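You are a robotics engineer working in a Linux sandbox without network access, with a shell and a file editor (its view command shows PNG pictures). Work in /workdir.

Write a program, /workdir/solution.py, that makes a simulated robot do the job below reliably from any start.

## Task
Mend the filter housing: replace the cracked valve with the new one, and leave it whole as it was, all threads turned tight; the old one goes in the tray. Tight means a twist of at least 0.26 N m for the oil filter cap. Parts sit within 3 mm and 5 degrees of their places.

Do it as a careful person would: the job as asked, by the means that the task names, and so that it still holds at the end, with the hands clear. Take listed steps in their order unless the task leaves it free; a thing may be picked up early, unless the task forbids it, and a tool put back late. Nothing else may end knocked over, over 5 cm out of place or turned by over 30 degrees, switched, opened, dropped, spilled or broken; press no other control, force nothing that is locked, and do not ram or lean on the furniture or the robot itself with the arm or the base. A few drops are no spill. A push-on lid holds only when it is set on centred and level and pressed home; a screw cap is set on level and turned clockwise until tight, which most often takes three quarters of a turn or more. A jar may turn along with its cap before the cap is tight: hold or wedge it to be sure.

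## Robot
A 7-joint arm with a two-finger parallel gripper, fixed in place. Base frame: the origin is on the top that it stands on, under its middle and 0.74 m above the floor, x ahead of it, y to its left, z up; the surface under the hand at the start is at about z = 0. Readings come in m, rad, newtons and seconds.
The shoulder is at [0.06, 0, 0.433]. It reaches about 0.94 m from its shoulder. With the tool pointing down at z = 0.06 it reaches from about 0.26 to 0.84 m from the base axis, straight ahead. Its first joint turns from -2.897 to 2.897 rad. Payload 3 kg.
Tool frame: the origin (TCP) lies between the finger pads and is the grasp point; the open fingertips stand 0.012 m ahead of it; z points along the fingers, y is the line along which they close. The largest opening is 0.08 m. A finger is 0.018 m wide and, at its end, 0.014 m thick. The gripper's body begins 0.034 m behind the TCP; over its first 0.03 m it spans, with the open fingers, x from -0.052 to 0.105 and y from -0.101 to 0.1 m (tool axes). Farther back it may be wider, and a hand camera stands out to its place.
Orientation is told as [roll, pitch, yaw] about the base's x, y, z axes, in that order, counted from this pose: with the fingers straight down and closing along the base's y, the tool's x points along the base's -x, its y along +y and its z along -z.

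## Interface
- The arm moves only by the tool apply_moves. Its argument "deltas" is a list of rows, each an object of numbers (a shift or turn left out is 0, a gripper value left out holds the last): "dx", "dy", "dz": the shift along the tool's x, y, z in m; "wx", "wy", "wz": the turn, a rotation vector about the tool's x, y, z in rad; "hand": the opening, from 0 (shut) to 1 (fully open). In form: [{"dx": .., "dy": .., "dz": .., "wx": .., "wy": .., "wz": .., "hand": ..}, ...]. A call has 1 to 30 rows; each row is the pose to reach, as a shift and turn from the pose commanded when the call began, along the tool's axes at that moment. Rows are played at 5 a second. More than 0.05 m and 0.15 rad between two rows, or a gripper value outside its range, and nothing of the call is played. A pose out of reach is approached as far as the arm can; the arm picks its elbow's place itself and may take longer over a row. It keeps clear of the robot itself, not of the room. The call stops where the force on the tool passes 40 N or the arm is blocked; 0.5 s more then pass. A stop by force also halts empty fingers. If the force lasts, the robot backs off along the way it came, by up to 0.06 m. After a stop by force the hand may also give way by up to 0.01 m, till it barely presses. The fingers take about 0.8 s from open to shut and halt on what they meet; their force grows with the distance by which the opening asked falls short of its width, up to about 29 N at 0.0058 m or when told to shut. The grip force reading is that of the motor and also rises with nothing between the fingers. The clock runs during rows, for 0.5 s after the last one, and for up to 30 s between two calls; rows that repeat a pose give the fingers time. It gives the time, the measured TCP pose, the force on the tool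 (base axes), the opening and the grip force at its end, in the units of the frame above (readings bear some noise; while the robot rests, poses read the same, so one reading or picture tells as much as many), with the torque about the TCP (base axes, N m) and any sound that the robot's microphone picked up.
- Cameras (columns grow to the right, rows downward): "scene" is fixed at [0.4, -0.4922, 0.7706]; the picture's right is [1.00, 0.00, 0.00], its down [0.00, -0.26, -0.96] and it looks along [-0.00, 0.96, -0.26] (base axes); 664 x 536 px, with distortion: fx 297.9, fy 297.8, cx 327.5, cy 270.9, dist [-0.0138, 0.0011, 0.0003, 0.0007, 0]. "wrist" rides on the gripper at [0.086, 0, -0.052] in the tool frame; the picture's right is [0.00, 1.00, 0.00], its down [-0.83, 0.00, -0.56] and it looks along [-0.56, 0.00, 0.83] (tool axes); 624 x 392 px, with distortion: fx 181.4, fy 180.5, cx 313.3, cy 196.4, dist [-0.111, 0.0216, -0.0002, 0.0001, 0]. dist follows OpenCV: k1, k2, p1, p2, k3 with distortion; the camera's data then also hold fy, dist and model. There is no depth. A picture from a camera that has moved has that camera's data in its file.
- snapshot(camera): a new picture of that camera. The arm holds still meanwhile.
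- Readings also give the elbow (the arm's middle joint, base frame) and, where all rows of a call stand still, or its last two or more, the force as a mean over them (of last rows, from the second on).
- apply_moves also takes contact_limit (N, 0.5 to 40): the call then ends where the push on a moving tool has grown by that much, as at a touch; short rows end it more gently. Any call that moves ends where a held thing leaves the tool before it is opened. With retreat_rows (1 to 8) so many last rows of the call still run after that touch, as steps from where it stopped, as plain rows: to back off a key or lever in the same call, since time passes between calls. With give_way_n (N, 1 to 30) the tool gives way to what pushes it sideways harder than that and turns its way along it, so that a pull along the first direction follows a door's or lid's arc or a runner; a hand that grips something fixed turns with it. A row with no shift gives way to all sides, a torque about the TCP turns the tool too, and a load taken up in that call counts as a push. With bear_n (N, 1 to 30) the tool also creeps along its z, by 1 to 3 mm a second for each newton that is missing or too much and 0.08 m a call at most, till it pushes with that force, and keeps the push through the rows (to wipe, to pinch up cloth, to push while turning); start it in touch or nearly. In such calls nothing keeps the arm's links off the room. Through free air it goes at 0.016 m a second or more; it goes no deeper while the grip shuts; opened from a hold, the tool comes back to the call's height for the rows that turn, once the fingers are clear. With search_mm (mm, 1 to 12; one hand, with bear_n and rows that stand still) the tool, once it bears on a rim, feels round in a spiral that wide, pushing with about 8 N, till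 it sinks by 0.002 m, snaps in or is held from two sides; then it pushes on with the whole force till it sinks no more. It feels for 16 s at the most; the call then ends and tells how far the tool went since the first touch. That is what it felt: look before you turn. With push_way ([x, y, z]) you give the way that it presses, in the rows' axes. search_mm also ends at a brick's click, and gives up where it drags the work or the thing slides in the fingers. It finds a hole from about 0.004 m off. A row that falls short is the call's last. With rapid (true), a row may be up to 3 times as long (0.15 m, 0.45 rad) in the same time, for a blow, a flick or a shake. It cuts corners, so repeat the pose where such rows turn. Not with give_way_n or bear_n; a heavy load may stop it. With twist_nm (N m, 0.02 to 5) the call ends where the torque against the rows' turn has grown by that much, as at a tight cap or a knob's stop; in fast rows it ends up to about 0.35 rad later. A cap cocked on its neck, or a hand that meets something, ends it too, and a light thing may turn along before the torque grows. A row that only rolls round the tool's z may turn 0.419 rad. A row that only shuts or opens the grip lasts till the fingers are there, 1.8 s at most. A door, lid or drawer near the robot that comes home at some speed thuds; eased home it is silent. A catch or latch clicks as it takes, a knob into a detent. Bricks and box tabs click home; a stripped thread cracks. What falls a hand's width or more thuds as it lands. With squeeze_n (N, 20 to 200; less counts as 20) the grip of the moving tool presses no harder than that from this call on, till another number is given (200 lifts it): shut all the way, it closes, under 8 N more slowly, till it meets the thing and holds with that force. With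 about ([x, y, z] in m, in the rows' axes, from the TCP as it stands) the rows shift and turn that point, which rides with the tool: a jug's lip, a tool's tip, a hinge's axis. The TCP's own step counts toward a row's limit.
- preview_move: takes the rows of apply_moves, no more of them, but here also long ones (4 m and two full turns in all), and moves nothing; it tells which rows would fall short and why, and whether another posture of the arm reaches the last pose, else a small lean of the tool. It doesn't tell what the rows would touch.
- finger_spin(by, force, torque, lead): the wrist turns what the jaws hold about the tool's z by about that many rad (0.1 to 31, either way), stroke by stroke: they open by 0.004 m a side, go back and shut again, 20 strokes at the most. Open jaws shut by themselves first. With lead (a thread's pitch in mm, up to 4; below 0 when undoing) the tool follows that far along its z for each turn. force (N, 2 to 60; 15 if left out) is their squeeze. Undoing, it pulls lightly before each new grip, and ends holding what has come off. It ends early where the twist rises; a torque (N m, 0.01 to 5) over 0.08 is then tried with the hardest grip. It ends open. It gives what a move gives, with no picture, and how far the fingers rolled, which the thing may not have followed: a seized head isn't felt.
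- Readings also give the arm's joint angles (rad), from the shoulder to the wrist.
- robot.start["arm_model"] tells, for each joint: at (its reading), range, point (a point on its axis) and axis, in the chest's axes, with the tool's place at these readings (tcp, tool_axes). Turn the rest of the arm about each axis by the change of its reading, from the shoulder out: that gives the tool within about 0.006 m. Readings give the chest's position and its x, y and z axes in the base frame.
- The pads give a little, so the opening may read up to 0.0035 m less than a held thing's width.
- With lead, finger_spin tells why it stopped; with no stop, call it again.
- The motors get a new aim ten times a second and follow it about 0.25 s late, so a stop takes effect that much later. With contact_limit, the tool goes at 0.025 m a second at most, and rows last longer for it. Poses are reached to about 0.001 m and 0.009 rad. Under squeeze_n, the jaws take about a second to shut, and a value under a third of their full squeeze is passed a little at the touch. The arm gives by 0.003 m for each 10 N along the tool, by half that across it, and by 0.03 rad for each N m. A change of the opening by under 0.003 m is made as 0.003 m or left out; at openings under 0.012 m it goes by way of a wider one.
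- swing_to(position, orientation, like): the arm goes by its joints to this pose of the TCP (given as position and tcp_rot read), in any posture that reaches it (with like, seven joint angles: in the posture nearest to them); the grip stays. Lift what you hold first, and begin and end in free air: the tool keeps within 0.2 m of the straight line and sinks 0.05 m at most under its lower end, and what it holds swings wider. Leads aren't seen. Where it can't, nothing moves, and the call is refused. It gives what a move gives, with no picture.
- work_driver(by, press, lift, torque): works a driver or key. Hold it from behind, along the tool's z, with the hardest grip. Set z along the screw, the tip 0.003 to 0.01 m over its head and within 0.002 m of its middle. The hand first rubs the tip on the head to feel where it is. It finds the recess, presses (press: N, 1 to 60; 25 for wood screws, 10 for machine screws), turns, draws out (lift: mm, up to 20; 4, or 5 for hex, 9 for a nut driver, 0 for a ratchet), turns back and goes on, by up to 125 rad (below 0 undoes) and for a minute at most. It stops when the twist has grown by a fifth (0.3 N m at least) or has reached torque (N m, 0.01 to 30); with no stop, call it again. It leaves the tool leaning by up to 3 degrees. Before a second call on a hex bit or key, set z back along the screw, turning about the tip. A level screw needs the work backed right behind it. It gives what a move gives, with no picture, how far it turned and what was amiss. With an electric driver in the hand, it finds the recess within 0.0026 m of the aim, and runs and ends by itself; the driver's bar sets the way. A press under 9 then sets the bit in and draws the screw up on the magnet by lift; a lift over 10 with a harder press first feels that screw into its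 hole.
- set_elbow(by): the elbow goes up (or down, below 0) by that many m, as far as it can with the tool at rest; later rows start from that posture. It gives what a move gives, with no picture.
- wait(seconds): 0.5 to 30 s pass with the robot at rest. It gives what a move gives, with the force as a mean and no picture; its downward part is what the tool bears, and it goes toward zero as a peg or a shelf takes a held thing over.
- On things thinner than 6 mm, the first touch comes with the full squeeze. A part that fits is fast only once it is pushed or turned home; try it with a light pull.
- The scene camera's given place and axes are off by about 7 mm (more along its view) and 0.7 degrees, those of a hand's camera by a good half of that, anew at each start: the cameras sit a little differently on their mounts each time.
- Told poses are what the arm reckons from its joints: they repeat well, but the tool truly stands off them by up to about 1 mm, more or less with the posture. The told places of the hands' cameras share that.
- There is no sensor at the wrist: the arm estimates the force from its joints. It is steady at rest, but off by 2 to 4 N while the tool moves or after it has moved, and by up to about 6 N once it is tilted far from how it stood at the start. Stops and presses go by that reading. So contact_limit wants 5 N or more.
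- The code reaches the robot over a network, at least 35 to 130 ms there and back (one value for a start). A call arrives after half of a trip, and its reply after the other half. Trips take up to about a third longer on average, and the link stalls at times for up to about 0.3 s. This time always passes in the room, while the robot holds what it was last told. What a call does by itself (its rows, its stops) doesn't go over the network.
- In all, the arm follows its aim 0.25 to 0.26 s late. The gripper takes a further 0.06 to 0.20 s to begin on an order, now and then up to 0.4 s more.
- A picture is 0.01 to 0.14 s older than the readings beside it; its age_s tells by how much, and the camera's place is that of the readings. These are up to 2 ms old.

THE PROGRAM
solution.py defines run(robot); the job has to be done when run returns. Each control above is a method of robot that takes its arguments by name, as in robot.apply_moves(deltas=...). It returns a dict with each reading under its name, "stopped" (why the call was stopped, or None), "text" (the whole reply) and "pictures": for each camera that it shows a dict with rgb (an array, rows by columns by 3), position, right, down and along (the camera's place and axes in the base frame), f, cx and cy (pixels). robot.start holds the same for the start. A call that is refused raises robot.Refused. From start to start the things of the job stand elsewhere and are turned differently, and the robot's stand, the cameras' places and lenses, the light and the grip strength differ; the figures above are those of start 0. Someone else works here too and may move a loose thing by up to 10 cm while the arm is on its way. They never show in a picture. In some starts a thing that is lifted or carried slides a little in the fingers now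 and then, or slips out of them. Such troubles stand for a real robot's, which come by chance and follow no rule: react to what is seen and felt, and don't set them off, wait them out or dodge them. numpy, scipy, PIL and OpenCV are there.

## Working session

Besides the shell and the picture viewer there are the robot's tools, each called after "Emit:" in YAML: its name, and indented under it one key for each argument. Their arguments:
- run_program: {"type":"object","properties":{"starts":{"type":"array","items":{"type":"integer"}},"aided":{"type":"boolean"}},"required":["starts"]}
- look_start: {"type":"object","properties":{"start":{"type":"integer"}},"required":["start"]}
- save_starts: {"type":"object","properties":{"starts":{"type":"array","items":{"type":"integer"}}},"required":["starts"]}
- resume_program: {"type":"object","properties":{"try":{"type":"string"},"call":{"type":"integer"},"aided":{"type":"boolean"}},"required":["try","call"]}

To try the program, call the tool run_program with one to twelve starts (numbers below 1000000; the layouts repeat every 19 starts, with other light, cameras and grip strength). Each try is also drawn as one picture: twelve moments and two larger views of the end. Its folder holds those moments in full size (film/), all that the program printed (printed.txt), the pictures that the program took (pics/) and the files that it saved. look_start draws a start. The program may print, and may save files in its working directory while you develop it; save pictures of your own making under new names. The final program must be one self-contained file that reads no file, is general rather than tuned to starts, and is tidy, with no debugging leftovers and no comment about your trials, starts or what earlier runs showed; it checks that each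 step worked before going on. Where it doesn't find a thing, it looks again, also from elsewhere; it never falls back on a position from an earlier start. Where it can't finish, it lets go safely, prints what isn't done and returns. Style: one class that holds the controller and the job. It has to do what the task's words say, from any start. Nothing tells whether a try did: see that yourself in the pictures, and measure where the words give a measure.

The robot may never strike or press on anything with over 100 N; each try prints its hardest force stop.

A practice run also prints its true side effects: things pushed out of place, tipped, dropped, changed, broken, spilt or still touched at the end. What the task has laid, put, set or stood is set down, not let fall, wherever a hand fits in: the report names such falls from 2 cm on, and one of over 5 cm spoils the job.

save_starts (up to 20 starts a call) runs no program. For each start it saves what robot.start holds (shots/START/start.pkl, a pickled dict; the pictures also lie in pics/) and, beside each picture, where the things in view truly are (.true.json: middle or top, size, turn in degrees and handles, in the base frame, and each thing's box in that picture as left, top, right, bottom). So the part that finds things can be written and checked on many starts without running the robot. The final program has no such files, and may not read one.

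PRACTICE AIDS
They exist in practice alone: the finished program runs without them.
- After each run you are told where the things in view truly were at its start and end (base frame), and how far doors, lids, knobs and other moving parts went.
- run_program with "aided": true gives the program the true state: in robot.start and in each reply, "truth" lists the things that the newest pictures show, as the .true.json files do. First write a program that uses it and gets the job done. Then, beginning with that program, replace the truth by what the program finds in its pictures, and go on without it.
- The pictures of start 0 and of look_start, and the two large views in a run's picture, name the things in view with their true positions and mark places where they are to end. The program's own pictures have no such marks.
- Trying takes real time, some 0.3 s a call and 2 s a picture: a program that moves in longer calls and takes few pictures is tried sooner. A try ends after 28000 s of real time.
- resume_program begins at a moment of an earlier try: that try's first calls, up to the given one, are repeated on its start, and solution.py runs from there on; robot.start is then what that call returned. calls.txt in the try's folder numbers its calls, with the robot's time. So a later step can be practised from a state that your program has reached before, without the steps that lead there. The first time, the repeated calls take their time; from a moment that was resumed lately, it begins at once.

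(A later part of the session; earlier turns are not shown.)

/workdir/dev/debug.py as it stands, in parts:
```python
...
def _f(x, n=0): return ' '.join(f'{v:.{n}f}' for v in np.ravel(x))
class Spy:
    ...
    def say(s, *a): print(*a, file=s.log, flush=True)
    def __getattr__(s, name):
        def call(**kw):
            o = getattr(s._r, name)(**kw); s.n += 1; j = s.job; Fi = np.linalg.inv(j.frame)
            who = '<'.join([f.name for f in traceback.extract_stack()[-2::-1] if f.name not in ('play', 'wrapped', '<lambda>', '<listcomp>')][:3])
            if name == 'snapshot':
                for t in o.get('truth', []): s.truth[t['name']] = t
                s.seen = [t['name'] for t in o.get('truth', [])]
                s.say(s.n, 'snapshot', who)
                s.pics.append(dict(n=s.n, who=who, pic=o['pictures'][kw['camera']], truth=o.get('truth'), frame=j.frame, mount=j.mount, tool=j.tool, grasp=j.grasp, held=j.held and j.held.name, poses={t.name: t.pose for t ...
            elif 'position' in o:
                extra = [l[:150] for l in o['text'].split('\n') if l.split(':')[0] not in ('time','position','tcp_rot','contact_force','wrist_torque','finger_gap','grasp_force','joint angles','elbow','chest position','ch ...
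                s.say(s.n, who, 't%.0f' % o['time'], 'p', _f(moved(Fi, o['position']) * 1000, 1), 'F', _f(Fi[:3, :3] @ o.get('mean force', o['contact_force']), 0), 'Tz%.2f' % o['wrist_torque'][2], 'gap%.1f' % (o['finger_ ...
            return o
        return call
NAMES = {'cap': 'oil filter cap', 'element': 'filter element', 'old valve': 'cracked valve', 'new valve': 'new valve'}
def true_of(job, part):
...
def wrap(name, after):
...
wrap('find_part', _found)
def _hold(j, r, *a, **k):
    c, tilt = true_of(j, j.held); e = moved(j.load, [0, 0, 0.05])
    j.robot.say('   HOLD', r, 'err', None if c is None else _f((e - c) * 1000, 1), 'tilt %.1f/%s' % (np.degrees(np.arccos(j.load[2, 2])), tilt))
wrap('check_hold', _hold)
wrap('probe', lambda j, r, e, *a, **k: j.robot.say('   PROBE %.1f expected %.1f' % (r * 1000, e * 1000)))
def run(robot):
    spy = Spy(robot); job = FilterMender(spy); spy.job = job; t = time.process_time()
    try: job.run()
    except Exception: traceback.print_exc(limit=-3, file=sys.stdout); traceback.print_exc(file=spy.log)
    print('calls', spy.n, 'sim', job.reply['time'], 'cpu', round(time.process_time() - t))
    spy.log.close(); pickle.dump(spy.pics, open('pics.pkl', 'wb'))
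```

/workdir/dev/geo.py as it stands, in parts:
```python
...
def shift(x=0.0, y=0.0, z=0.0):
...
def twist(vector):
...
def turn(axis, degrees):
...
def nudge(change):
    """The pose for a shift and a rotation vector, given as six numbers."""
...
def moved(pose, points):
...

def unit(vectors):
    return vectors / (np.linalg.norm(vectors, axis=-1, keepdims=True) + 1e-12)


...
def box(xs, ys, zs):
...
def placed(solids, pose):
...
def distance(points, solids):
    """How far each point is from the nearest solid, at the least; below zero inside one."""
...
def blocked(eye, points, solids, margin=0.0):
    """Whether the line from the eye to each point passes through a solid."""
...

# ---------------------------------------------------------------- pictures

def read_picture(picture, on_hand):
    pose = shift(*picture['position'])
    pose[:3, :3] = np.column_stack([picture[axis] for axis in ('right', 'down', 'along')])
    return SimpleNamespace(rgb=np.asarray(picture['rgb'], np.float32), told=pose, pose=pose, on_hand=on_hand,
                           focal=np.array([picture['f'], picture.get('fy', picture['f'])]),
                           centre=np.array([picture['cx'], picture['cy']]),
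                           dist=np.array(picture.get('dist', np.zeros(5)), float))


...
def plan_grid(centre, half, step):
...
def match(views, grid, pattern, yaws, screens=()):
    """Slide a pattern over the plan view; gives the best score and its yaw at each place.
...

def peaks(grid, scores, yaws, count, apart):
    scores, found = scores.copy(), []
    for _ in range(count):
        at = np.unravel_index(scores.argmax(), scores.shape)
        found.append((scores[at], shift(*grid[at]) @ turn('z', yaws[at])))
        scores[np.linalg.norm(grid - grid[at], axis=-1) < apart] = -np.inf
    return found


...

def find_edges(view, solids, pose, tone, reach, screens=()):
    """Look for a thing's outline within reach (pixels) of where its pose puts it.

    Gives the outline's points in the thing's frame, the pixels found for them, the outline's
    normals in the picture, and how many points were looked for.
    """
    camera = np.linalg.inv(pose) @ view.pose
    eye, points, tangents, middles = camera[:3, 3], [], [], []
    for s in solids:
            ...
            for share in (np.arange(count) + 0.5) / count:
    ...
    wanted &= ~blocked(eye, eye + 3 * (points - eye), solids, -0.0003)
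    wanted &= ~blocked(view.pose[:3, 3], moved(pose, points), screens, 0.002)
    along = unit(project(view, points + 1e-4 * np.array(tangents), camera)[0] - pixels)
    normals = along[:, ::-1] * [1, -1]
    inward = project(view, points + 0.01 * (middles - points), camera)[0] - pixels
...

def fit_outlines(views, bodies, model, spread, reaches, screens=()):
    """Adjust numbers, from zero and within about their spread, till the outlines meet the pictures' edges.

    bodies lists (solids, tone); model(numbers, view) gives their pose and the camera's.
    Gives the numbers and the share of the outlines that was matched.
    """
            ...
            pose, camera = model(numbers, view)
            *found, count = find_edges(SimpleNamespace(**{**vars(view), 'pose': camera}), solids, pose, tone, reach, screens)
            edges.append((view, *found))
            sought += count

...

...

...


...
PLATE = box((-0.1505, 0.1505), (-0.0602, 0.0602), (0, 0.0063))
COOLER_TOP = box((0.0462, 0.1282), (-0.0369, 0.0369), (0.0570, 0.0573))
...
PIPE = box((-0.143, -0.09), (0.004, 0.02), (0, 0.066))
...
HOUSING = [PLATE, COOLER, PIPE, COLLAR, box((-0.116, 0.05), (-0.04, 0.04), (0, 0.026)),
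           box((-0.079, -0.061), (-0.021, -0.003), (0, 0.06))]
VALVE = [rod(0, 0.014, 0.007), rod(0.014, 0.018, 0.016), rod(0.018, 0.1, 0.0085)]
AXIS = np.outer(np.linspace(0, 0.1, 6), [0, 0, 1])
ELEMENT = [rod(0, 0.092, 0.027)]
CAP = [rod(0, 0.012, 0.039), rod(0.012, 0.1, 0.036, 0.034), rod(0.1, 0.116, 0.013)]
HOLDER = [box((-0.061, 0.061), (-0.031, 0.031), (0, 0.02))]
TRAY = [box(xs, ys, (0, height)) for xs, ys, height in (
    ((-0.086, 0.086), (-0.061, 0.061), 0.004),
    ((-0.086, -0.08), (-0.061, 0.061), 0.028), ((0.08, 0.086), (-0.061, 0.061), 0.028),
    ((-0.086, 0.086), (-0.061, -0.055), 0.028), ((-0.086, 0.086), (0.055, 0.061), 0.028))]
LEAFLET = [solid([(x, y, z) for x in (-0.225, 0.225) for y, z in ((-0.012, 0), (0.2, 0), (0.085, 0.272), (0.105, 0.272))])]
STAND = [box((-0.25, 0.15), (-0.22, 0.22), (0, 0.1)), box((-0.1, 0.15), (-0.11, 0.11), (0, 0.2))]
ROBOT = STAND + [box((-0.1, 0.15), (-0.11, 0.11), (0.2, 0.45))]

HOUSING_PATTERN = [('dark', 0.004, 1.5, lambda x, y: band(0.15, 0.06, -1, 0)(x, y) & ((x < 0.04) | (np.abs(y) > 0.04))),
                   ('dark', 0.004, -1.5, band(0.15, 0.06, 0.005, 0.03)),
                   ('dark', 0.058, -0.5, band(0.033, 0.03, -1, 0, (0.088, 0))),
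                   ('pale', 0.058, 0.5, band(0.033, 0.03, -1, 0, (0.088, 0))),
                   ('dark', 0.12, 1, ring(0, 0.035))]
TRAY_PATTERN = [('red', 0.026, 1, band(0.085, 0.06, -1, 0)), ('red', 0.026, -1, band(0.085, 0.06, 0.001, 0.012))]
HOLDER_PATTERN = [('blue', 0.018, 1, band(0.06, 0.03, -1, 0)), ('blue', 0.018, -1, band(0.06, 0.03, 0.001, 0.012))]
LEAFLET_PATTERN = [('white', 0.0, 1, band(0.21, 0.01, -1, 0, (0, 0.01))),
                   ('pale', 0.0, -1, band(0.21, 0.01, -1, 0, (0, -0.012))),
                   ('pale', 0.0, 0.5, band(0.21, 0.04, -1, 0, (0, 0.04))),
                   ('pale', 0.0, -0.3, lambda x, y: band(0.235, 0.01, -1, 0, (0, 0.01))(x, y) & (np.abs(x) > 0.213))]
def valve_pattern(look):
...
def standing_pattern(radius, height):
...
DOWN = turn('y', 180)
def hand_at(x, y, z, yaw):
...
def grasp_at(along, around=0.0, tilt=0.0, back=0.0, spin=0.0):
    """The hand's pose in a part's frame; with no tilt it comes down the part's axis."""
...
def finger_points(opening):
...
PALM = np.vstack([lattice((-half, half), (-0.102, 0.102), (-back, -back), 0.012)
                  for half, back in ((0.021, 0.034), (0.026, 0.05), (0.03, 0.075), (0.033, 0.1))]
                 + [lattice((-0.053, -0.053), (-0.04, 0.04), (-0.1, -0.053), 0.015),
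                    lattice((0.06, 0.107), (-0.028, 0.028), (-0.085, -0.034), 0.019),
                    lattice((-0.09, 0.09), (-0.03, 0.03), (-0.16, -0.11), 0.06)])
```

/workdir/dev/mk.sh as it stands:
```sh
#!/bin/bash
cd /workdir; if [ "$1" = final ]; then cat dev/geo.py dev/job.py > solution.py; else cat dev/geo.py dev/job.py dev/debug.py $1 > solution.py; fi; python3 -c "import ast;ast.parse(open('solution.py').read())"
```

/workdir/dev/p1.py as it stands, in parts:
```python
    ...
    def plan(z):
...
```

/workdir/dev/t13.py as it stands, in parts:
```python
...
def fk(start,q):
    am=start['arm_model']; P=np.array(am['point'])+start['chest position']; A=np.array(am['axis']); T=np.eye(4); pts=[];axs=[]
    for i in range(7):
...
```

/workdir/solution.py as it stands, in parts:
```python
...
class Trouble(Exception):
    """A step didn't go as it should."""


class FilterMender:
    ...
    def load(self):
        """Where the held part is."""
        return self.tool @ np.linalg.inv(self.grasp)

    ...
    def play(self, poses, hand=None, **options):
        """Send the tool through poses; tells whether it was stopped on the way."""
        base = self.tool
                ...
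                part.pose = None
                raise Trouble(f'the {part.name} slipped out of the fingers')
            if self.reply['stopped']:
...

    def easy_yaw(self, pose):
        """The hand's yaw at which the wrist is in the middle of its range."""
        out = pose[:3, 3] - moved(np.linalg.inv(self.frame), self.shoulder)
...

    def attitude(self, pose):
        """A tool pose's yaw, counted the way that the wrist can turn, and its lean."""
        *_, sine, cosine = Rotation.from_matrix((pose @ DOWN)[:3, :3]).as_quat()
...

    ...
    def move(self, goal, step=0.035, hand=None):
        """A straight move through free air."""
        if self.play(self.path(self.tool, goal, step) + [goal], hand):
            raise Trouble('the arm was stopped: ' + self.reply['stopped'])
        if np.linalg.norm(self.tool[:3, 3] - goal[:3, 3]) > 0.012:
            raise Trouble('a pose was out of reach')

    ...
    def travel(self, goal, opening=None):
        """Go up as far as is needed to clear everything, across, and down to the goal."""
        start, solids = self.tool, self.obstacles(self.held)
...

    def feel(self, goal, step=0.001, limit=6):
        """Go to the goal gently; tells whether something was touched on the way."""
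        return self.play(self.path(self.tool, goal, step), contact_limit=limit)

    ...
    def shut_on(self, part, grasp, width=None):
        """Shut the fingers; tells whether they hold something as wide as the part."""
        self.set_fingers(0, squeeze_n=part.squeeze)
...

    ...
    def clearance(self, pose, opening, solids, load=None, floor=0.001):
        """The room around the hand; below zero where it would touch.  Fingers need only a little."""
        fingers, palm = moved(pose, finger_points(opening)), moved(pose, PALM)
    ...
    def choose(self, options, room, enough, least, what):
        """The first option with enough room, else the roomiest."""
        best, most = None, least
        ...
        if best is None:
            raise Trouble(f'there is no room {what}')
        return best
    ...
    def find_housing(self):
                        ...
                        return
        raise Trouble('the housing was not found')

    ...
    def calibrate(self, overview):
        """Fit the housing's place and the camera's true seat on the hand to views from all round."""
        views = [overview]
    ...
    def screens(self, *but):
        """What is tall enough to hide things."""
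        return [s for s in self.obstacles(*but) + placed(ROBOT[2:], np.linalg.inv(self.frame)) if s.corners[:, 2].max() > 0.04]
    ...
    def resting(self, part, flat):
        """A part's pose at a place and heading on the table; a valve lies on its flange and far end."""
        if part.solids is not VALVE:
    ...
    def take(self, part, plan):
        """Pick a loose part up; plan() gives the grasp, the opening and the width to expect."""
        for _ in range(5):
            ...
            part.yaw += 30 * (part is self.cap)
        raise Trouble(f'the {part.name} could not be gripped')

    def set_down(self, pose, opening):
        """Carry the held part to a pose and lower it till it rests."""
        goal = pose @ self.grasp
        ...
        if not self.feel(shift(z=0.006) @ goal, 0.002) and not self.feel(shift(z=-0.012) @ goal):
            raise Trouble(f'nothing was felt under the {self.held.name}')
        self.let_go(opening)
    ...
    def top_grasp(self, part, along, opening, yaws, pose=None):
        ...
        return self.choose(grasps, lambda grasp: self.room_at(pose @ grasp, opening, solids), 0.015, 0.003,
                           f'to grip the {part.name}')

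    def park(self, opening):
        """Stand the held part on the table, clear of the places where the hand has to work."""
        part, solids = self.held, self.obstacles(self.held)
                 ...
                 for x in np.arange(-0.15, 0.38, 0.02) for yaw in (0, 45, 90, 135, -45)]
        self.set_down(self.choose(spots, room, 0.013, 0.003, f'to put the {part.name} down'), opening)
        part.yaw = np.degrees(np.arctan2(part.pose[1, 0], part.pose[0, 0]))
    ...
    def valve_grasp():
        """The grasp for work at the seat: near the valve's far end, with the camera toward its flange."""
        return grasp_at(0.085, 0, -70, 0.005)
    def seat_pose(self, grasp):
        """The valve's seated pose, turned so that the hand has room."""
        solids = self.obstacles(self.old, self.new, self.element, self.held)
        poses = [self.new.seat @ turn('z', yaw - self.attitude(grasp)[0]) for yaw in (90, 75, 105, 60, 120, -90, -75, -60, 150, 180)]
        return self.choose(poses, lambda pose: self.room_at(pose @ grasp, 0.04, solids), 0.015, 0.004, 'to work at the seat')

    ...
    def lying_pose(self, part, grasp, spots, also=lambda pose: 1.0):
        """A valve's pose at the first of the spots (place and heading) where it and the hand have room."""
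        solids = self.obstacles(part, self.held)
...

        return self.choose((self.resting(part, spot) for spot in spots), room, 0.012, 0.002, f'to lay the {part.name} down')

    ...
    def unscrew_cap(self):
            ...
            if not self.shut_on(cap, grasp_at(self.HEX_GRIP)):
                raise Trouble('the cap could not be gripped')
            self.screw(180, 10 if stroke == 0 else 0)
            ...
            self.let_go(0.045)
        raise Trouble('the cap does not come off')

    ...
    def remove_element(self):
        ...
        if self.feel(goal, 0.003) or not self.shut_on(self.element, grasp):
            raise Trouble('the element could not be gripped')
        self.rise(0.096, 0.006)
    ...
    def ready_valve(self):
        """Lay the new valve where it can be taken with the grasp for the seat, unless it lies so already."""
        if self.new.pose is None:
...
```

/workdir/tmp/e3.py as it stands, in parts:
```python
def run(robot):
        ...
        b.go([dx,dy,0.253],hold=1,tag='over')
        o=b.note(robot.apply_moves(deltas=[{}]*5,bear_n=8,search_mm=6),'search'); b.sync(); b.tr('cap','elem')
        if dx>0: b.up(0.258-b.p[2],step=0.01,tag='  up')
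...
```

```bash
cd /workdir && cp dev/job.py dev/job_v1.py && python3 - <<'E'
g=open('dev/geo.py').read()
g=g.replace("def find_edges(view, solids, pose, tone, reach, screens=()):","def find_edges(view, solids, pose, tone, reach, screens, backdrop):")
g=g.replace('''    wanted &= ~blocked(view.pose[:3, 3], moved(pose, points), screens, 0.002)
''','''    wanted &= ~blocked(view.pose[:3, 3], moved(pose, points), screens, 0.002)
    wanted &= ~blocked(view.pose[:3, 3], moved(pose, eye + 9 * (points - eye)), backdrop, 0.002)
''')
g=g.replace("def fit_outlines(views, bodies, model, spread, reaches, screens=()):","def fit_outlines(views, bodies, model, spread, reaches, screens=(), backdrop=()):")
g=g.replace('''    bodies lists (solids, tone); model(numbers, view) gives their pose and the camera's.
''','''    bodies lists (solids, tone); model(numbers, view) gives their pose and the camera's.  Outlines
    aren't sought behind screens, nor in front of the backdrop, which is of the same tone.
''')
g=g.replace("*found, count = find_edges(SimpleNamespace(**{**vars(view), 'pose': camera}), solids, pose, tone, reach, screens)",
"*found, count = find_edges(SimpleNamespace(**{**vars(view), 'pose': camera}), solids, pose, tone, reach,\n                                       screens, backdrop)")
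g=g.replace('''def unit(vectors):''','''def apart(first, second):
    """The distance and the angle, in degrees, between two poses."""
    step = np.linalg.inv(first) @ second
    return np.linalg.norm(step[:3, 3]), np.degrees(Rotation.from_matrix(step[:3, :3]).magnitude())


def heading(vector):
    return np.degrees(np.arctan2(vector[1], vector[0]))


def unit(vectors):''')
g=g.replace("def peaks(grid, scores, yaws, count, apart):","def peaks(grid, scores, yaws, count, spacing):").replace("axis=-1) < apart]","axis=-1) < spacing]")
open('dev/geo.py','w').write(g)
E
cat > dev/job.py <<'E'


# ---------------------------------------------------------------- the job

class Trouble(Exception):
    """A step didn't go as it should."""


class NoRoom(Trouble):
    """No pose was found in which the hand is clear of everything."""


class FilterMender:
    PITCH = 0.003
    HEX_GRIP = 0.1135
    ELEMENT_GRIP = 0.078
    VALVE_GRASP = grasp_at(0.085, 0, -70, 0.005)
    GIVE = 0.0003

    def __init__(self, robot):
        self.robot = robot
        self.reply = robot.start
        self.frame = np.eye(4)
        self.mount = np.eye(4)
        self.aim = self.tool
        self.held = self.grasp = self.held_gap = None
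        self.out_of_reach = []
        joints = np.array(robot.start['arm_model']['point']) + robot.start['chest position']
        self.shoulder = joints[1]
        self.arm_length = np.linalg.norm(joints[3] - joints[1]) + np.linalg.norm(joints[5] - joints[3])
        self.roll_range = np.degrees(robot.start['arm_model']['range'][6])

        def thing(name, solids, **more):
            return SimpleNamespace(name=name, solids=solids, pose=None, yaw=0, **more)

        self.tray = thing('tray', TRAY, pattern=TRAY_PATTERN)
        self.holder = thing('holder', HOLDER, pattern=HOLDER_PATTERN)
        self.leaflet = thing('leaflet', LEAFLET, pattern=LEAFLET_PATTERN)
        self.cap = thing('cap', CAP, seat=shift(z=0.048), length=0.116, width=0.024, opening=0.045,
                         tone=DARK, pattern=standing_pattern(0.036, 0.1))
        self.element = thing('element', ELEMENT, seat=shift(z=0.046), length=0.092, width=0.053, opening=0.08,
                             tone=DARK, pattern=standing_pattern(0.027, 0.092))
        self.old = thing('old valve', VALVE, seat=shift(z=0.028), length=0.1, width=0.018, opening=0.04,
                         tone=DARK, pattern=valve_pattern('dark'))
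        self.new = thing('new valve', VALVE, seat=shift(z=0.028), length=0.1, width=0.018, opening=0.04,
                         tone=WHITE, pattern=valve_pattern('white'))
        self.things = [self.tray, self.holder, self.leaflet, self.cap, self.element, self.old, self.new]

    # ------------------------------------------------------------ readings

    @property
    def tool(self):
        pose = shift(*self.reply['position'])
        pose[:3, :3] = Rotation.from_euler('xyz', self.reply['tcp_rot']).as_matrix()
        return np.linalg.inv(self.frame) @ pose @ DOWN

    @property
    def gap(self):
        return self.reply['finger_gap']

    @property
    def load(self):
        """Where the held part is."""
        return self.tool @ np.linalg.inv(self.grasp)

    def set_frame(self, frame):
        self.aim = np.linalg.inv(frame) @ self.frame @ self.aim
        self.frame = frame

    # ------------------------------------------------------------ moves

    def play(self, poses, hand=None, **options):
        """Send the tool through poses; tells whether it was stopped on the way."""
        for first in range(0, len(poses), 23):
            rows = []
            for pose in poses[first:first + 23]:
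                step = np.linalg.inv(self.aim) @ pose
                numbers = np.r_[step[:3, 3], Rotation.from_matrix(step[:3, :3]).as_rotvec()]
                rows.append(dict(zip(('dx', 'dy', 'dz', 'wx', 'wy', 'wz'), numbers.tolist())))
                if hand is not None:
                    rows[-1]['hand'] = hand
            self.reply = self.robot.apply_moves(deltas=rows, **options)
            stopped = bool(self.reply['stopped']) or 'out of reach' in self.reply['text']
            self.aim = self.tool if stopped else pose
            if 'bear_n' in options:
                self.aim = shift(z=-self.GIVE * max(self.reply['contact_force'][2], 0)) @ self.tool
            if self.held and self.gap < self.held_gap - min(0.005, 0.6 * self.held_gap):
                part, self.held = self.held, None
                part.pose = None
                raise Trouble(f'the {part.name} slipped out of the fingers')
            if stopped:
                return True
        return False

    def easy_yaw(self, pose):
        """The hand's yaw at which the wrist is in the middle of its range."""
        return heading(pose[:3, 3] - moved(np.linalg.inv(self.frame), self.shoulder)) - self.roll_range.mean()

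    def attitude(self, pose):
        """A tool pose's yaw, counted the way that the wrist can turn, and its lean."""
        *_, sine, cosine = Rotation.from_matrix((pose @ DOWN)[:3, :3]).as_quat()
        middle = self.easy_yaw(pose)
        yaw = middle + (2 * heading((cosine, sine)) - middle + 180) % 360 - 180
        return yaw, Rotation.from_matrix((turn('z', -yaw) @ pose @ DOWN)[:3, :3]).as_rotvec()

    def path(self, start, goal, step, angle=0.13):
        (yaw, lean), (goal_yaw, goal_lean) = self.attitude(start), self.attitude(goal)
        way = goal[:3, 3] - start[:3, 3]
        swing = np.radians(abs(goal_yaw - yaw)) + np.linalg.norm(goal_lean - lean)
        count = int(np.ceil(max(np.linalg.norm(way) / step, swing / angle, 1)))
        return [shift(*start[:3, 3] + share * way) @ turn('z', yaw + share * (goal_yaw - yaw))
                @ twist(lean + share * (goal_lean - lean)) @ DOWN for share in np.arange(1, count + 1) / count]

    def move(self, goal, step=0.035, hand=None):
        """A straight move through free air."""
        for _ in range(2):
            self.play(self.path(self.tool, goal, step) + [goal], hand)
            self.aim = self.tool
            if self.reply['stopped']:
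                raise Trouble('the arm was stopped: ' + self.reply['stopped'])
            miss, angle = apart(self.tool, goal)
            if miss < 0.002 and angle < 1.5:
                return
        if miss > 0.005 or angle > 4:
            self.out_of_reach.append(goal)
            raise Trouble('a pose was out of reach')

    def rise(self, by, step=0.02):
        self.move(shift(z=by) @ self.tool, step)

    def straighten_arm(self):
        """Bring the elbow back up if it has wandered to the side."""
        if abs(self.reply['joint angles'][2]) > 0.6:
            self.reply = self.robot.set_elbow(by=0.3)

    def travel(self, goal, opening=None):
        """Go up as far as is needed to clear everything, across, and down to the goal."""
        start, solids = self.tool, self.obstacles(self.held)
        load = self.held and moved(np.linalg.inv(self.grasp), np.vstack([s.corners for s in self.held.solids]))
        for height in np.arange(max(start[2, 3], goal[2, 3]), 0.42, 0.015):
            up, over = (shift(z=height - pose[2, 3]) @ pose for pose in (start, goal))
            if all(self.clearance(pose, max(self.gap, opening or 0), solids, load, floor=0.008) > 0.012
                   for pose in [up] + self.path(up, over, 0.03, 0.2)):
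                break
        if height > start[2, 3] + 0.002:
            self.move(up, 0.025)
        self.move(over, 0.03, None if opening is None else opening / 0.08)
        self.straighten_arm()
        if height > goal[2, 3] + 0.002:
            self.move(goal, 0.025)

    def feel(self, goal, step=0.001):
        """Go to the goal gently; tells whether something was touched on the way."""
        return self.play(self.path(self.aim, goal, step), contact_limit=6)

    def press(self, force, search=None):
        """Push straight down till the tool sinks no more, first feeling round for an opening if a radius (mm) is given."""
        options = {'search_mm': search} if search else {}
        for _ in range(8):
            before = self.tool[2, 3]
            self.play([self.aim] * 10, bear_n=force, push_way=(-self.aim[2, :3]).tolist(), **options)
            if search or self.tool[2, 3] > before - 0.0005:
                return

    def set_fingers(self, opening, squeeze=200):
        for _ in range(5):
            before = self.gap
            self.play([self.aim], opening / 0.08, squeeze_n=squeeze)
            if abs(self.gap - opening) < 0.001 or (abs(self.gap - before) < 0.0004 and _):
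                return

    def shut_on(self, part, grasp, width=None, squeeze=200):
        """Shut the fingers; tells whether they hold something as wide as the part."""
        self.set_fingers(0, squeeze)
        if not -0.0028 < self.gap - (width or part.width) < 0.0015:
            return False
        self.held, self.grasp, self.held_gap = part, grasp, self.gap
        return True

    def let_go(self, opening):
        if self.held:
            self.held.pose, self.held = self.load, None
        self.set_fingers(min(opening, 0.08))

    def probe(self, highest, lowest):
        """Feel with shut fingers for the top of what stands on the housing's axis, and stay on it."""
        self.travel(hand_at(0, 0, highest + 0.02, 60), 0)
        self.set_fingers(0)
        self.feel(hand_at(0, 0, lowest + 0.012, 60))
        return self.tool[2, 3] - 0.0125

    # ------------------------------------------------------------ room and reach

    def obstacles(self, *but):
        solids = HOUSING + placed(STAND, np.linalg.inv(self.frame))
        for thing in self.things:
            if thing.pose is not None and not any(thing is other for other in but):
                solids = solids + placed(thing.solids, thing.pose)
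        return solids

    def wrist(self, pose):
        """The way from the shoulder to the wrist joint, and balls (middles, radii) that cover the links around it."""
        shoulder = moved(np.linalg.inv(self.frame), self.shoulder)
        flange = moved(pose, [0, 0, -0.21])
        forearm = unit(flange - (shoulder + 0.35 * (flange - shoulder) * [1, 1, 0] + [0, 0, 0.25]))
        side = unit(np.cross(forearm, pose[:3, 2]))
        joint = flange - 0.088 * np.cross(pose[:3, 2], side)
        middles = [moved(pose, [0, 0, -0.14]), flange, moved(pose, [0, 0, -0.25]), joint, joint + 0.08 * side,
                   joint + 0.07 * side - 0.1 * forearm, joint - 0.2 * forearm]
        return joint - shoulder, np.array(middles), np.array([0.05, 0.06, 0.05, 0.06, 0.05, 0.055, 0.07])

    def within_reach(self, pose):
        spare_roll = np.ptp(self.roll_range) / 2 - abs(self.attitude(pose)[0] - self.easy_yaw(pose))
        out = self.wrist(pose)[0]
        failed = any(np.linalg.norm(pose[:2, 3] - other[:2, 3]) < 0.025 and apart(pose, other)[1] < 8
                     for other in self.out_of_reach)
        return not failed and spare_roll > 15 and np.hypot(*out[:2]) > 0.225 and np.linalg.norm(out) < self.arm_length - 0.009

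    def clearance(self, pose, opening, solids, load=None, floor=0.001):
        """The room around the hand; below zero where it would touch.  Fingers need only a little."""
        fingers, palm = moved(pose, finger_points(opening)), moved(pose, PALM)
        if load is not None:
            palm = np.r_[palm, moved(pose, load)]
        if fingers[:, 2].min() < floor:
            return -1.0
        _, middles, radii = self.wrist(pose)
        near = [s for s in solids if (s.planes @ pose[:, 3]).max() < 0.17]
        return min(3 * distance(fingers, near).min(), distance(palm, near).min(), palm[:, 2].min(),
                   (np.minimum(distance(middles, solids), middles[:, 2]) - radii).min())

    def room_at(self, pose, opening, solids):
        return self.clearance(pose, opening, solids) if self.within_reach(pose) else -1.0

    @staticmethod
    def choose(options, room, enough, least, what):
        """The first option with enough room, else the roomiest."""
        best, most = None, least
        for option in options:
            found = room(option)
            if found >= enough:
                return option
            if found > most:
                best, most = option, found
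        if best is None:
            raise NoRoom(f'there is no room {what}')
        return best

    # ------------------------------------------------------------ seeing

    def picture(self, camera='wrist'):
        view = read_picture(self.robot.snapshot(camera=camera)['pictures'][camera], camera == 'wrist')
        view.pose = np.linalg.inv(self.frame) @ view.told @ (self.mount if view.on_hand else np.eye(4))
        return view

    def picture_from(self, pose):
        self.travel(pose)
        return self.picture()

    def housing_guesses(self, view, centre, half, step):
        grid = plan_grid(centre, half, step)
        found = match([view], grid, HOUSING_PATTERN, np.arange(0, 360, 1000 * step), placed(ROBOT, np.linalg.inv(self.frame)))
        return peaks(grid, *found, 2, 0.12)

    def calibrate(self, overview):
        """Fit the housing's place and the camera's true seat on the hand to views from all round."""
        views = [overview]
        for pose in (hand_at(0, 0, 0.22, 90), hand_at(0.1, 0, 0.22, 0), hand_at(0, -0.02, 0.22, -90),
                     hand_at(0.14, 0.02, 0.31, -90)):
            self.move(pose)
            views.append(self.picture())

        def corrected(numbers):
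            return self.frame @ shift(*numbers[:2]) @ twist([0, 0, numbers[2]]), nudge(numbers[3:])

        def model(numbers, view):
            frame, mount = corrected(numbers)
            return np.eye(4), np.linalg.inv(frame) @ view.told @ mount

        screens = placed(CAP, self.cap.seat) + [PIPE, box((0.046, 0.128), (-0.037, 0.037), (0, 0.0545))]
        numbers, share = fit_outlines(views, [([PLATE], (-0.34, -0.33, -0.33)), ([COOLER_TOP], (0.34, 0.33, 0.33))], model,
                                      np.array([0.01, 0.01, 0.05, 0.005, 0.005, 0.007, 0.008, 0.008, 0.008]),
                                      (14, 10, 7, 5, 4, 3, 2), screens)
        if share < 0.6:
            return False
        frame, self.mount = corrected(numbers)
        self.set_frame(frame)
        for view in views:
            view.pose = np.linalg.inv(self.frame) @ view.told @ self.mount
        for part in (self.cap, self.element, self.old):
            part.pose = part.seat
        self.find_furniture(views)
        self.find_part(self.new, views)
        return True

    def screens(self, *but):
        """What is tall enough to hide things."""
        return [s for s in self.obstacles(*but) + placed(ROBOT[2:], np.linalg.inv(self.frame)) if s.corners[:, 2].max() > 0.04]

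    def backdrop(self, part):
        """What a part doesn't stand out against."""
        if part.tone is WHITE:
            return [] if self.leaflet.pose is None else placed(LEAFLET, self.leaflet.pose @ shift(y=0.012))
        return self.obstacles(part, self.leaflet, self.tray, self.new)

    def find_furniture(self, views):
        grid = plan_grid((0.12, 0.05), 0.42, 0.004)
        screens = self.screens(self.leaflet)
        for thing, yaws, least in ((self.leaflet, range(0, 360, 2), 0.9), (self.tray, range(0, 180, 2), 0.45),
                                   (self.holder, range(0, 180, 3), 0.45)):
            score, pose = peaks(grid, *match(views, grid, thing.pattern, yaws, screens), 1, 0)[0]
            if score > least:
                thing.pose = pose

    def resting(self, part, flat):
        """A part's pose at a place and heading on the table; a valve lies on its flange and far end."""
        if part.solids is not VALVE:
            return flat
        low = [s for s in self.obstacles(self.old, self.new) if s.corners[:, 2].max() < 0.01]

        def support(x, half):
            rim = moved(flat, [(x, y, 0.001) for y in (-half, 0, half)])
            return max([0] + [s.corners[:, 2].max() for s in low if distance(rim, [s]).min() < 0])

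        flange, end = support(-0.034, 0.004) + 0.016, support(0.046, 0.003) + 0.009
        slope = np.degrees(np.arctan2(flange - end, 0.082))
        return flat @ shift(-0.034, 0, flange) @ turn('y', 90 + slope) @ shift(z=-0.016)

    def find_part(self, part, views, centre=(0.1, 0.0), half=0.38):
        """Look for a loose part on the table, first where it was; tells whether it was found."""
        lying = part.solids is VALVE
        screens, backdrop = self.screens(part), self.backdrop(part)

        def guesses():
            if part.pose is not None:
                yield shift(*moved(part.pose, [0, 0, 0.05])[:2]) @ turn('z', lying * heading(part.pose[:3, 2]))
            grid = plan_grid(centre, half, 0.0025)
            scores, yaws = match(views, grid, part.pattern, range(0, 360, 6) if lying else [0], screens)
            scores[distance(grid + [0, 0, 0.012], self.obstacles(part)) < 0.003] = -np.inf
            for score, flat in peaks(grid, scores, yaws, 4, 0.04):
                if score > 0.45:
                    yield flat

        best, found = 0.55, None
        for guess in guesses():
            for start in [guess, guess @ turn('z', 180)][:1 + lying]:
                base = np.linalg.inv(start) @ self.resting(part, start)

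                def place(numbers):
                    return start @ shift(*numbers[:2]) @ twist([0, 0, numbers[2] * lying])

                numbers, share = fit_outlines(views, [(part.solids, part.tone)],
                                              lambda numbers, view: (place(numbers) @ base, view.pose),
                                              np.array([0.005, 0.005, 0.1]), (6, 4, 2), screens, backdrop)
                if share > best:
                    best, found = share, place(numbers)
            if best > 0.7:
                break
        part.pose = None if found is None else self.resting(part, found @ turn('z', part.yaw))
        return found is not None

    def look_for(self, part):
        """Take stock from above, and again from elsewhere till the part is seen."""
        views = []
        for spots in (((0.14, 0.02, 0.32, -90), (0.14, 0.04, 0.33, 90)), ((0.0, -0.1, 0.3, 0), (0.26, -0.04, 0.3, 0)),
                      ((-0.05, -0.12, 0.3, 90), (0.2, 0.12, 0.33, 0))):
            poses = [hand_at(*spot) for spot in spots]
            poses.sort(key=lambda pose: abs(self.attitude(pose)[0] - self.attitude(self.tool)[0]))
            fresh = [self.picture_from(pose) for pose in poses if self.within_reach(pose)]
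            if not views:
                self.find_furniture(fresh)
            views += fresh
            if self.find_part(part, views):
                return
        raise Trouble(f'the {part.name} was not found')

    # ------------------------------------------------------------ handling

    def take(self, part, plan):
        """Pick a loose part up; plan() gives the grasp, the opening and the width to expect."""
        for _ in range(6):
            before = part.pose
            if before is None:
                self.look_for(part)
            grasp, opening, width = plan()
            self.travel(shift(z=0.05) @ part.pose @ grasp, opening)
            expected = part.pose
            if not self.find_part(part, [self.picture()], expected[:3, 3], 0.18):
                if before is not None:
                    continue
                part.pose = expected
            if np.linalg.norm(moved(part.pose, AXIS) - moved(expected, AXIS), axis=1).max() > 0.008:
                continue
            goal = part.pose @ grasp
            self.move(shift(z=0.025) @ goal)
            by_flange = width < 0.01
            if self.feel(shift(z=0.004) @ goal, 0.002) or self.feel(goal @ shift(z=0.004 * by_flange)):
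                self.rise(0.0012)
            if self.tool[2, 3] < goal[2, 3] + 0.003 and self.shut_on(part, grasp, width):
                return
            self.let_go(opening)
            self.rise(0.05)
            part.pose = None
            part.yaw += 30 * (part is self.cap)
        raise Trouble(f'the {part.name} could not be gripped')

    def set_down(self, pose, opening):
        """Carry the held part to a pose and lower it till it rests."""
        goal = pose @ self.grasp
        self.travel(shift(z=0.02) @ goal)
        if not self.feel(shift(z=0.006) @ goal, 0.002) and not self.feel(shift(z=-0.012) @ goal):
            raise Trouble(f'nothing was felt under the {self.held.name}')
        self.let_go(opening)
        self.rise(0.04)

    def top_grasp(self, part, pose):
        """A roomy grasp from above on the cap's hexagon or on the element, with its opening and width."""
        solids = self.obstacles(part)
        along, pitch = (self.HEX_GRIP, 60) if part is self.cap else (self.ELEMENT_GRIP, 15)
        grasps = sorted((grasp_at(along, yaw) for yaw in range(0, 360, pitch)),
                        key=lambda grasp: abs(self.attitude(pose @ grasp)[0] - self.easy_yaw(pose)))
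        return self.choose(grasps, lambda grasp: self.room_at(pose @ grasp, part.opening, solids), 0.015, 0.003,
                           f'to grip the {part.name}'), part.opening, part.width

    def park(self):
        """Stand the held part on the table, clear of the places where the hand has to work."""
        part, solids = self.held, self.obstacles(self.held)
        working = []
        if self.new.pose is not self.new.seat:
            working = [self.seat_pose(self.VALVE_GRASP), self.lying_pose(self.old, self.VALVE_GRASP, self.tray_spots())]
            working += [self.new.pose] * (self.new.pose is not None)
        corners = np.vstack([s.corners for s in part.solids])

        def room(pose):
            body = placed(part.solids, pose)
            free = min([distance(moved(pose, corners), solids).min()]
                       + [distance(moved(valve, AXIS), body).min() - 0.02 for valve in working])
            if free < 0.003:
                return free
            return min(free, self.room_at(pose @ self.grasp, part.opening, solids),
                       *(self.clearance(valve @ self.VALVE_GRASP, 0.04, body, floor=-1) for valve in working))

        spots = [shift(x, y) @ turn('z', yaw - self.attitude(self.grasp)[0])
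                 for y in (-0.125, -0.165, -0.195, 0.14, 0.17, 0.11, 0.06, 0.02)
                 for x in np.arange(-0.15, 0.38, 0.02) for yaw in (0, 45, 90, 135, -45)]
        self.set_down(self.choose(spots, room, 0.013, 0.003, f'to put the {part.name} down'), part.opening)
        part.yaw = heading(part.pose[:3, 0])

    def seat_pose(self, grasp):
        """The valve's seated pose, turned so that the hand has room."""
        solids = self.obstacles(self.old, self.new, self.element, self.held)
        if self.element.pose is not None and self.element.pose[2, 3] < 0.01:
            solids = self.obstacles(self.old, self.new, self.held)
        poses = [self.new.seat @ turn('z', yaw - self.attitude(grasp)[0]) for yaw in (90, 75, 105, 60, 120, -90, -75, -60, 150, 180)]
        return self.choose(poses, lambda pose: self.room_at(pose @ grasp, 0.04, solids), 0.012, 0.004, 'to work at the seat')

    @staticmethod
    def tube_grasps(pose, openings, *choices):
        """Grasps on a lying valve's tube (along, around, tilt, spin), each as deep as the table allows."""
        for opening, (along, around, tilt, spin) in product(openings, product(*choices)):
            grasp = grasp_at(along, around, tilt, 0, spin)
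            back = max((0.0012 - moved(pose @ grasp, finger_points(opening))[:, 2].min()) / -(pose @ grasp)[2, 2], 0.002)
            if back < 0.0085:
                yield grasp @ shift(z=-back), opening, 0.018

    def roomy_grasp(self, valve, options, least):
        solids = self.obstacles(valve)
        return self.choose(options, lambda option: self.room_at(valve.pose @ option[0], option[1], solids), 0.012, least,
                           f'to grip the {valve.name}')

    def any_grasp(self, valve):
        """A way to pick up a lying valve: by its tube, or else by its flange's faces."""
        options = [option for openings, arounds in (((0.034, 0.028), (0,)), ((0.027,), (10, -10, 18, -18)))
                   for option in self.tube_grasps(valve.pose, openings, (0.05, 0.035, 0.065, 0.028, 0.085), arounds,
                                                  (-90, -75, -105, -60, -120), (0, 180))]
        options += [(grasp_at(0.016, around, -90, 0.023, spin), 0.018, 0.004)
                    for around, spin in product((0, 15, -15, 30, -30, 45, -45), (90, 270))]
        return self.roomy_grasp(valve, options, -0.004)

    def seat_grasp(self, least=0.005):
        """The grasp for work at the seat: near the valve's far end, with the camera toward its flange."""
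        return self.roomy_grasp(self.new, self.tube_grasps(self.new.pose, (0.036, 0.029), [0.085], [0], (-70, -75), [0]), least)

    def tray_spots(self):
        if self.tray.pose is None:
            raise Trouble('the tray was not found')
        return [self.tray.pose @ turn('z', yaw) @ shift(x, 0) for x in (0, -0.01) for yaw in (180, 0, 150, 330, 210, 30, 90, 270)]

    def lying_pose(self, part, grasp, spots, also=lambda pose: 1.0):
        """A valve's pose at the first of the spots (place and heading) where it and the hand have room."""
        solids = self.obstacles(part, self.held)
        walls = [s for s in solids if s.corners[:, 2].max() > 0.005]
        corners = np.vstack([s.corners for s in VALVE])

        def room(pose):
            free = distance(moved(pose, corners), walls).min()
            return free if free < 0.003 else min(free, self.room_at(shift(z=0.005) @ pose @ grasp, 0.03, solids), also(pose))

        return self.choose((self.resting(part, spot) for spot in spots), room, 0.012, 0.002, f'to lay the {part.name} down')

    def lay_valve(self):
        """Lay the held valve down: the old one in the tray, the new one where the grasp for the seat has room."""
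        self.grasp = turn('z', 180 - heading(-self.grasp[:3, 2])) @ self.grasp
        if self.held is self.old:
            pose = self.lying_pose(self.old, self.grasp, self.tray_spots())
        else:
            solids = self.obstacles(self.new)
            spots = (shift(x, y) @ turn('z', yaw) for y in (-0.16, -0.14, 0.13) for x in np.arange(0.1, -0.14, -0.02)
                     for yaw in (0, 30, -30, 60, -60, 90, -90, 180))
            pose = self.lying_pose(self.new, self.grasp, spots,
                                   lambda pose: self.room_at(shift(z=0.003) @ pose @ self.VALVE_GRASP, 0.04, solids))
        self.set_down(pose, self.held_gap + 0.014)

    def push_home(self, part):
        """Check by touch that a part is down on its seat, and push it with the fingertips if it isn't."""
        top = part.seat[2, 3] + part.length
        height = self.probe(top + 0.025, top - 0.006)
        if height > top + 0.0012:
            self.press(28)
            self.rise(0.01)
            height = self.probe(height + 0.002, top - 0.006)
        self.rise(0.02)
        if abs(height - top) > 0.002:
            part.pose = shift(z=height - top) @ part.seat if height > top else None
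            raise Trouble(f'the {part.name} is not down on its seat')
        part.pose = part.seat

    @staticmethod
    def on_housing(part):
        return part.pose is not None and np.hypot(*part.pose[:2, 3]) < 0.02

    # ------------------------------------------------------------ the cap's thread

    def grip_cap(self, height, yaw, squeeze=200):
        """Grip the hexagon of the cap on the housing, at the given yaw or as near as its flats allow."""
        for more in (0, 15, 30, 45):
            self.move(hand_at(0, 0, height + self.HEX_GRIP, yaw + more * np.sign(self.easy_yaw(np.eye(4)) - yaw)))
            if self.shut_on(self.cap, grasp_at(self.HEX_GRIP), squeeze=squeeze):
                return
            self.let_go(self.cap.opening)
        raise Trouble('the cap could not be gripped')

    def stroke_ends(self):
        """Two yaws, half a turn apart and on a pair of the hexagon's flats, between which the wrist can turn."""
        first = 60 * round((self.easy_yaw(np.eye(4)) - 105) / 60)
        return first, first + 180

    def screw(self, degrees, pace, **options):
        """Turn the held cap along its thread, so many degrees a row; above zero undoes it."""
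        angles = np.linspace(0, degrees, int(np.ceil(abs(degrees) / pace)) + 1)[1:]
        return self.play([shift(z=angle / 360 * self.PITCH) @ turn('z', angle) @ self.aim
                          for angle in np.r_[angles, degrees]], **options)

    def unscrew_cap(self, height):
        """Undo the cap half a turn at a time, till it follows a light pull."""
        yaw = self.stroke_ends()[0]
        self.travel(hand_at(0, 0, height + self.HEX_GRIP + 0.03, yaw), self.cap.opening)
        for stroke in range(14):
            self.grip_cap(height, yaw)
            start, gentle = self.tool, 12 * (stroke == 0)
            if (gentle and self.screw(gentle, 2)) or self.screw(180 - gentle, 7.4):
                raise Trouble('the cap does not turn')
            middle, before = (start[:2, 3] + self.tool[:2, 3]) / 2, self.tool[2, 3]
            height += before - start[2, 3]
            self.play([shift(z=0.003) @ self.aim] * 3)
            if self.tool[2, 3] > before + 0.0018:
                return
            self.play([shift(z=-0.003) @ self.aim])
            self.let_go(self.cap.opening)
            self.set_frame(self.frame @ shift(*np.clip(middle, -0.002, 0.002)))
        raise Trouble('the cap does not come off')

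    def screw_cap_down(self, height):
        """Do the cap up half a turn at a time; a light grip slips before the thread can strip."""
        yaw, home = self.stroke_ends()[1], self.cap.seat[2, 3]
        self.travel(hand_at(0, 0, height + self.HEX_GRIP + 0.03, yaw), self.cap.opening)
        for _ in range(14):
            self.grip_cap(height, yaw, 22)
            start = self.tool
            self.play([shift(z=-0.001) @ self.aim])
            stiff = self.screw(-180, 4 if height < home + 0.004 else 7.4, twist_nm=0.3)
            height += self.tool[2, 3] - start[2, 3]
            tight = stiff and self.tighten()
            self.let_go(self.cap.opening)
            if tight:
                return
        raise Trouble('the cap does not get tight')

    def tighten(self):
        """Turn on in small steps; tells whether the twist rose to well over what is asked."""
        for _ in range(12):
            self.screw(-2, 2)
            if self.reply['wrist_torque'][2] > 0.6 or self.gap > self.held_gap + 0.0008:
                return True
        return False

    # ------------------------------------------------------------ steps

    def find_housing(self):
        self.set_frame(np.eye(4))
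        self.rise(max(0.36 - self.tool[2, 3], 0))
        start = self.tool
        for camera, swing in (('scene', 0), ('wrist', 0), ('wrist', 90), ('wrist', -90)):
            self.set_frame(np.eye(4))
            if swing:
                self.move(hand_at(*start[:3, 3], self.easy_yaw(start) + swing))
            for score, guess in self.housing_guesses(self.picture(camera), start[:3, 3], 0.6, 0.006):
                self.set_frame(guess)
                overview = hand_at(0.14, 0.04, 0.33, 90)
                if score < 1.5 or not self.within_reach(overview):
                    continue
                self.move(overview)
                view = self.picture()
                score, guess = self.housing_guesses(view, (0, 0), 0.3, 0.004)[0]
                if score > 2.0:
                    self.set_frame(self.frame @ guess)
                    if self.calibrate(view):
                        return
        raise Trouble('the housing was not found')

    def ready_valve(self):
        """Lay the new valve where it can be taken with the grasp for the seat, unless it lies so already."""
        if self.new.pose is None:
            self.look_for(self.new)
        try:
            self.seat_grasp(0.008)
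        except NoRoom:
            self.take(self.new, lambda: self.any_grasp(self.new))
            self.rise(0.03)
            self.lay_valve()

    def remove_cap(self):
        if self.on_housing(self.cap):
            self.unscrew_cap(self.cap.pose[2, 3])
            self.rise(0.152 - self.load[2, 3], 0.012)
            self.park()
        elif self.cap.pose is None:
            self.look_for(self.cap)

    def remove_element(self):
        part = self.element
        if self.on_housing(part):
            grasp = self.top_grasp(part, part.pose)[0]
            goal = part.pose @ grasp
            self.travel(shift(z=0.04) @ goal, part.opening)
            if self.feel(goal, 0.002) or not self.shut_on(part, grasp):
                raise Trouble('the element could not be gripped')
            self.rise(0.142 - self.load[2, 3], 0.006)
            self.park()
        elif part.pose is None:
            self.look_for(part)

    def pull_valve(self, valve):
        goal = self.seat_pose(self.VALVE_GRASP) @ self.VALVE_GRASP
        self.travel(shift(z=0.04) @ goal, valve.opening)
        if self.feel(goal, 0.002) or not self.shut_on(valve, self.VALVE_GRASP):
            raise Trouble(f'the {valve.name} could not be gripped')
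        self.rise(0.018, 0.002)
        self.rise(0.03)

    def remove_valve(self):
        valve = self.old
        if self.on_housing(valve):
            self.pull_valve(valve)
            self.lay_valve()
        for _ in range(3):
            if valve.pose is None or not self.find_part(valve, [self.picture()], valve.pose[:3, 3], 0.18):
                self.look_for(valve)
            if (np.abs(moved(np.linalg.inv(self.tray.pose) @ valve.pose, AXIS)[:, :2]) < (0.082, 0.057)).all():
                return
            self.take(valve, lambda: self.any_grasp(valve))
            self.rise(0.03)
            self.lay_valve()
        raise Trouble('the old valve is not in the tray')

    def fit_valve(self):
        valve = self.new
        if self.on_housing(valve):
            self.pull_valve(valve)
            self.lay_valve()
        self.ready_valve()
        self.take(valve, self.seat_grasp)
        self.rise(0.04)
        goal = self.seat_pose(self.grasp) @ self.grasp
        self.travel(shift(z=0.045) @ goal)
        self.feel(shift(z=0.02) @ goal, 0.002) or self.feel(goal)
        if self.load[2, 3] > valve.seat[2, 3] + 0.012:
            self.press(12, 6)
        self.press(25)
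        if self.load[2, 3] > valve.seat[2, 3] + 0.007:
            raise Trouble('the new valve did not go into its seat')
        self.let_go(valve.opening)
        self.rise(0.04)
        self.push_home(valve)

    def fit_element(self):
        part = self.element
        if not self.on_housing(part):
            self.take(part, lambda: self.top_grasp(part, part.pose))
            self.grasp = self.top_grasp(part, part.seat)[0]
            goal = part.seat @ self.grasp
            self.travel(shift(z=0.094) @ goal)
            self.feel(shift(z=0.087) @ goal, 0.002) or self.feel(shift(z=0.07) @ goal)
            if self.load[2, 3] > part.seat[2, 3] + 0.08:
                self.press(20, 6)
            self.press(28)
            if self.load[2, 3] > part.seat[2, 3] + 0.025:
                raise Trouble('the element did not go over the valve')
            self.let_go(part.opening)
            self.rise(0.04)
        self.push_home(part)

    def fit_cap(self):
        cap = self.cap
        top = cap.seat[2, 3] + cap.length
        if not self.on_housing(cap):
            self.take(cap, lambda: self.top_grasp(cap, cap.pose))
            self.grasp = grasp_at(self.HEX_GRIP)
            yaw = self.stroke_ends()[1]
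            self.travel(hand_at(0, 0, 0.264, yaw))
            if self.feel(hand_at(0, 0, 0.256, yaw), 0.002) or self.feel(hand_at(0, 0, 0.242, yaw)):
                self.press(8, 6)
            for _ in range(3):
                if self.load[2, 3] > cap.seat[2, 3] + 0.02:
                    self.feel(shift(z=cap.seat[2, 3] + 0.015 - self.load[2, 3]) @ self.aim, 0.002)
            self.press(6)
            if self.load[2, 3] > cap.seat[2, 3] + 0.011:
                self.press(8, 3)
            if self.load[2, 3] > cap.seat[2, 3] + 0.015:
                raise Trouble('the cap did not go onto its neck')
            self.let_go(cap.opening)
            self.rise(0.03)
        height = self.probe(top + 0.02, top - 0.004)
        self.rise(0.01)
        self.screw_cap_down(height - cap.length)
        self.rise(0.03)
        height = self.probe(top + 0.012, top - 0.004)
        self.rise(0.02)
        if height > top + 0.002:
            self.unscrew_cap(height - cap.length)
            self.rise(0.152 - self.load[2, 3], 0.012)
            raise Trouble('the cap got tight too high up')

    def recover(self):
        """Put down whatever is held and get the hand clear."""
        if not self.held:
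            self.let_go(max(self.gap, 0.03))
            self.rise(0.04)
        elif self.held.solids is VALVE:
            self.rise(0.04)
            self.lay_valve()
        else:
            if self.on_housing(SimpleNamespace(pose=self.load)):
                self.rise(max(0.152 - self.load[2, 3], 0), 0.006)
            self.park()

    def attempt(self, step):
        for _ in range(4):
            try:
                if _:
                    self.recover()
                step()
                return True
            except (Trouble, self.robot.Refused) as trouble:
                print(f'{step.__name__}: {trouble}')
        return False

    def run(self):
        steps = [self.find_housing, self.ready_valve, self.remove_cap, self.remove_element, self.remove_valve,
                 self.fit_valve, self.fit_element, self.fit_cap]
        while steps and self.attempt(steps[0]):
            steps.pop(0)
        if steps:
            print('Not done:', ', '.join(step.__name__.replace('_', ' ') for step in steps))
        self.rise(0.06)


def run(robot):
    FilterMender(robot).run()
E
python3 - <<'E'
g=open('/workdir/dev/geo.py').read()
g=g.replace("HOUSING_PATTERN = [","DARK, WHITE = (-1, 0, 0), (0, 0, 1)\nHOUSING_PATTERN = [",1)
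open('/workdir/dev/geo.py','w').write(g)
d=open('/workdir/dev/debug.py').read()
a=d.index("def _hold("); b=d.index("def run(robot):")
d=d[:a]+'''def _hold(j, r, *a, **k):
    if not j.held or not j.robot.truth: return
    j.picture()
    c, tilt = true_of(j, j.held); e = moved(j.load, [0, 0, j.held.length / 2])
    j.robot.say('   HOLD', j.held.name, 'err', None if c is None else _f((e - c) * 1000, 1), 'tilt %.1f/%s' % (np.degrees(np.arccos(j.load[2, 2])), tilt))
wrap('travel', _hold)
wrap('probe', lambda j, r, *a, **k: j.robot.say('   PROBE %.1f' % (r * 1000)))
wrap('recover', lambda j, r: j.robot.say('   RECOVERED'))
_T = Trouble.__init__
SPY = []
def _init(s, *a): _T(s, *a); SPY[0].say('   TROUBLE', *a)
Trouble.__init__ = _init
'''+d[b:]
d=d.replace("spy = Spy(robot); job","spy = Spy(robot); SPY.append(spy); job")
open('/workdir/dev/debug.py','w').write(d)
E
dev/mk.sh
```

```text
(no output)
```

Emit:
run_program:
  starts: [2]
  aided: true

```text
start 2: the program ran to its end; ended at 432 s after 219 calls; force stops 1, the hardest at 40 N; side effects: none; picture: runs/023_start2/film.png
truly, at the start (base frame, m): new valve middle [0.303, 0.553, 0.013], turned 11.0 degrees; oil filter cap middle [0.3, 0.364, 0.106], turned 45.0 degrees; scrap tray top [0.576, 0.485, 0.004], turned 45.0 degrees; leaflet middle [0.131, 0.602, 0.133], turned 44.0 degrees; valve holder middle [0.463, 0.569, 0.01], turned 45.0 degrees
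truly, at the end (base frame, m): oil filter element middle [0.301, 0.365, 0.092], turned 0.0 degrees; new valve middle [0.3, 0.364, 0.078], turned -34.0 degrees; oil filter cap middle [0.276, 0.137, 0.058], turned 105.0 degrees; cracked valve middle [0.571, 0.488, 0.018], turned 135.0 degrees; scrap tray top [0.576, 0.485, 0.004], turned 45.0 degrees
solution.py:1179: RuntimeWarning: invalid value encountered in arccos
  j.robot.say('   HOLD', j.held.name, 'err', None if c is None else _f((e - c) * 1000, 1), 'tilt %.1f/%s' % (np.degrees(np.arccos(j.load[2, 2])), tilt))
fit_cap: there is no room to grip the cap
fit_cap: there is no room to grip the cap
fit_cap: there is no room to grip the cap
fit_cap: there is no room to grip the cap
Not done: fit cap
calls 219 sim 432.0 cpu 36
```

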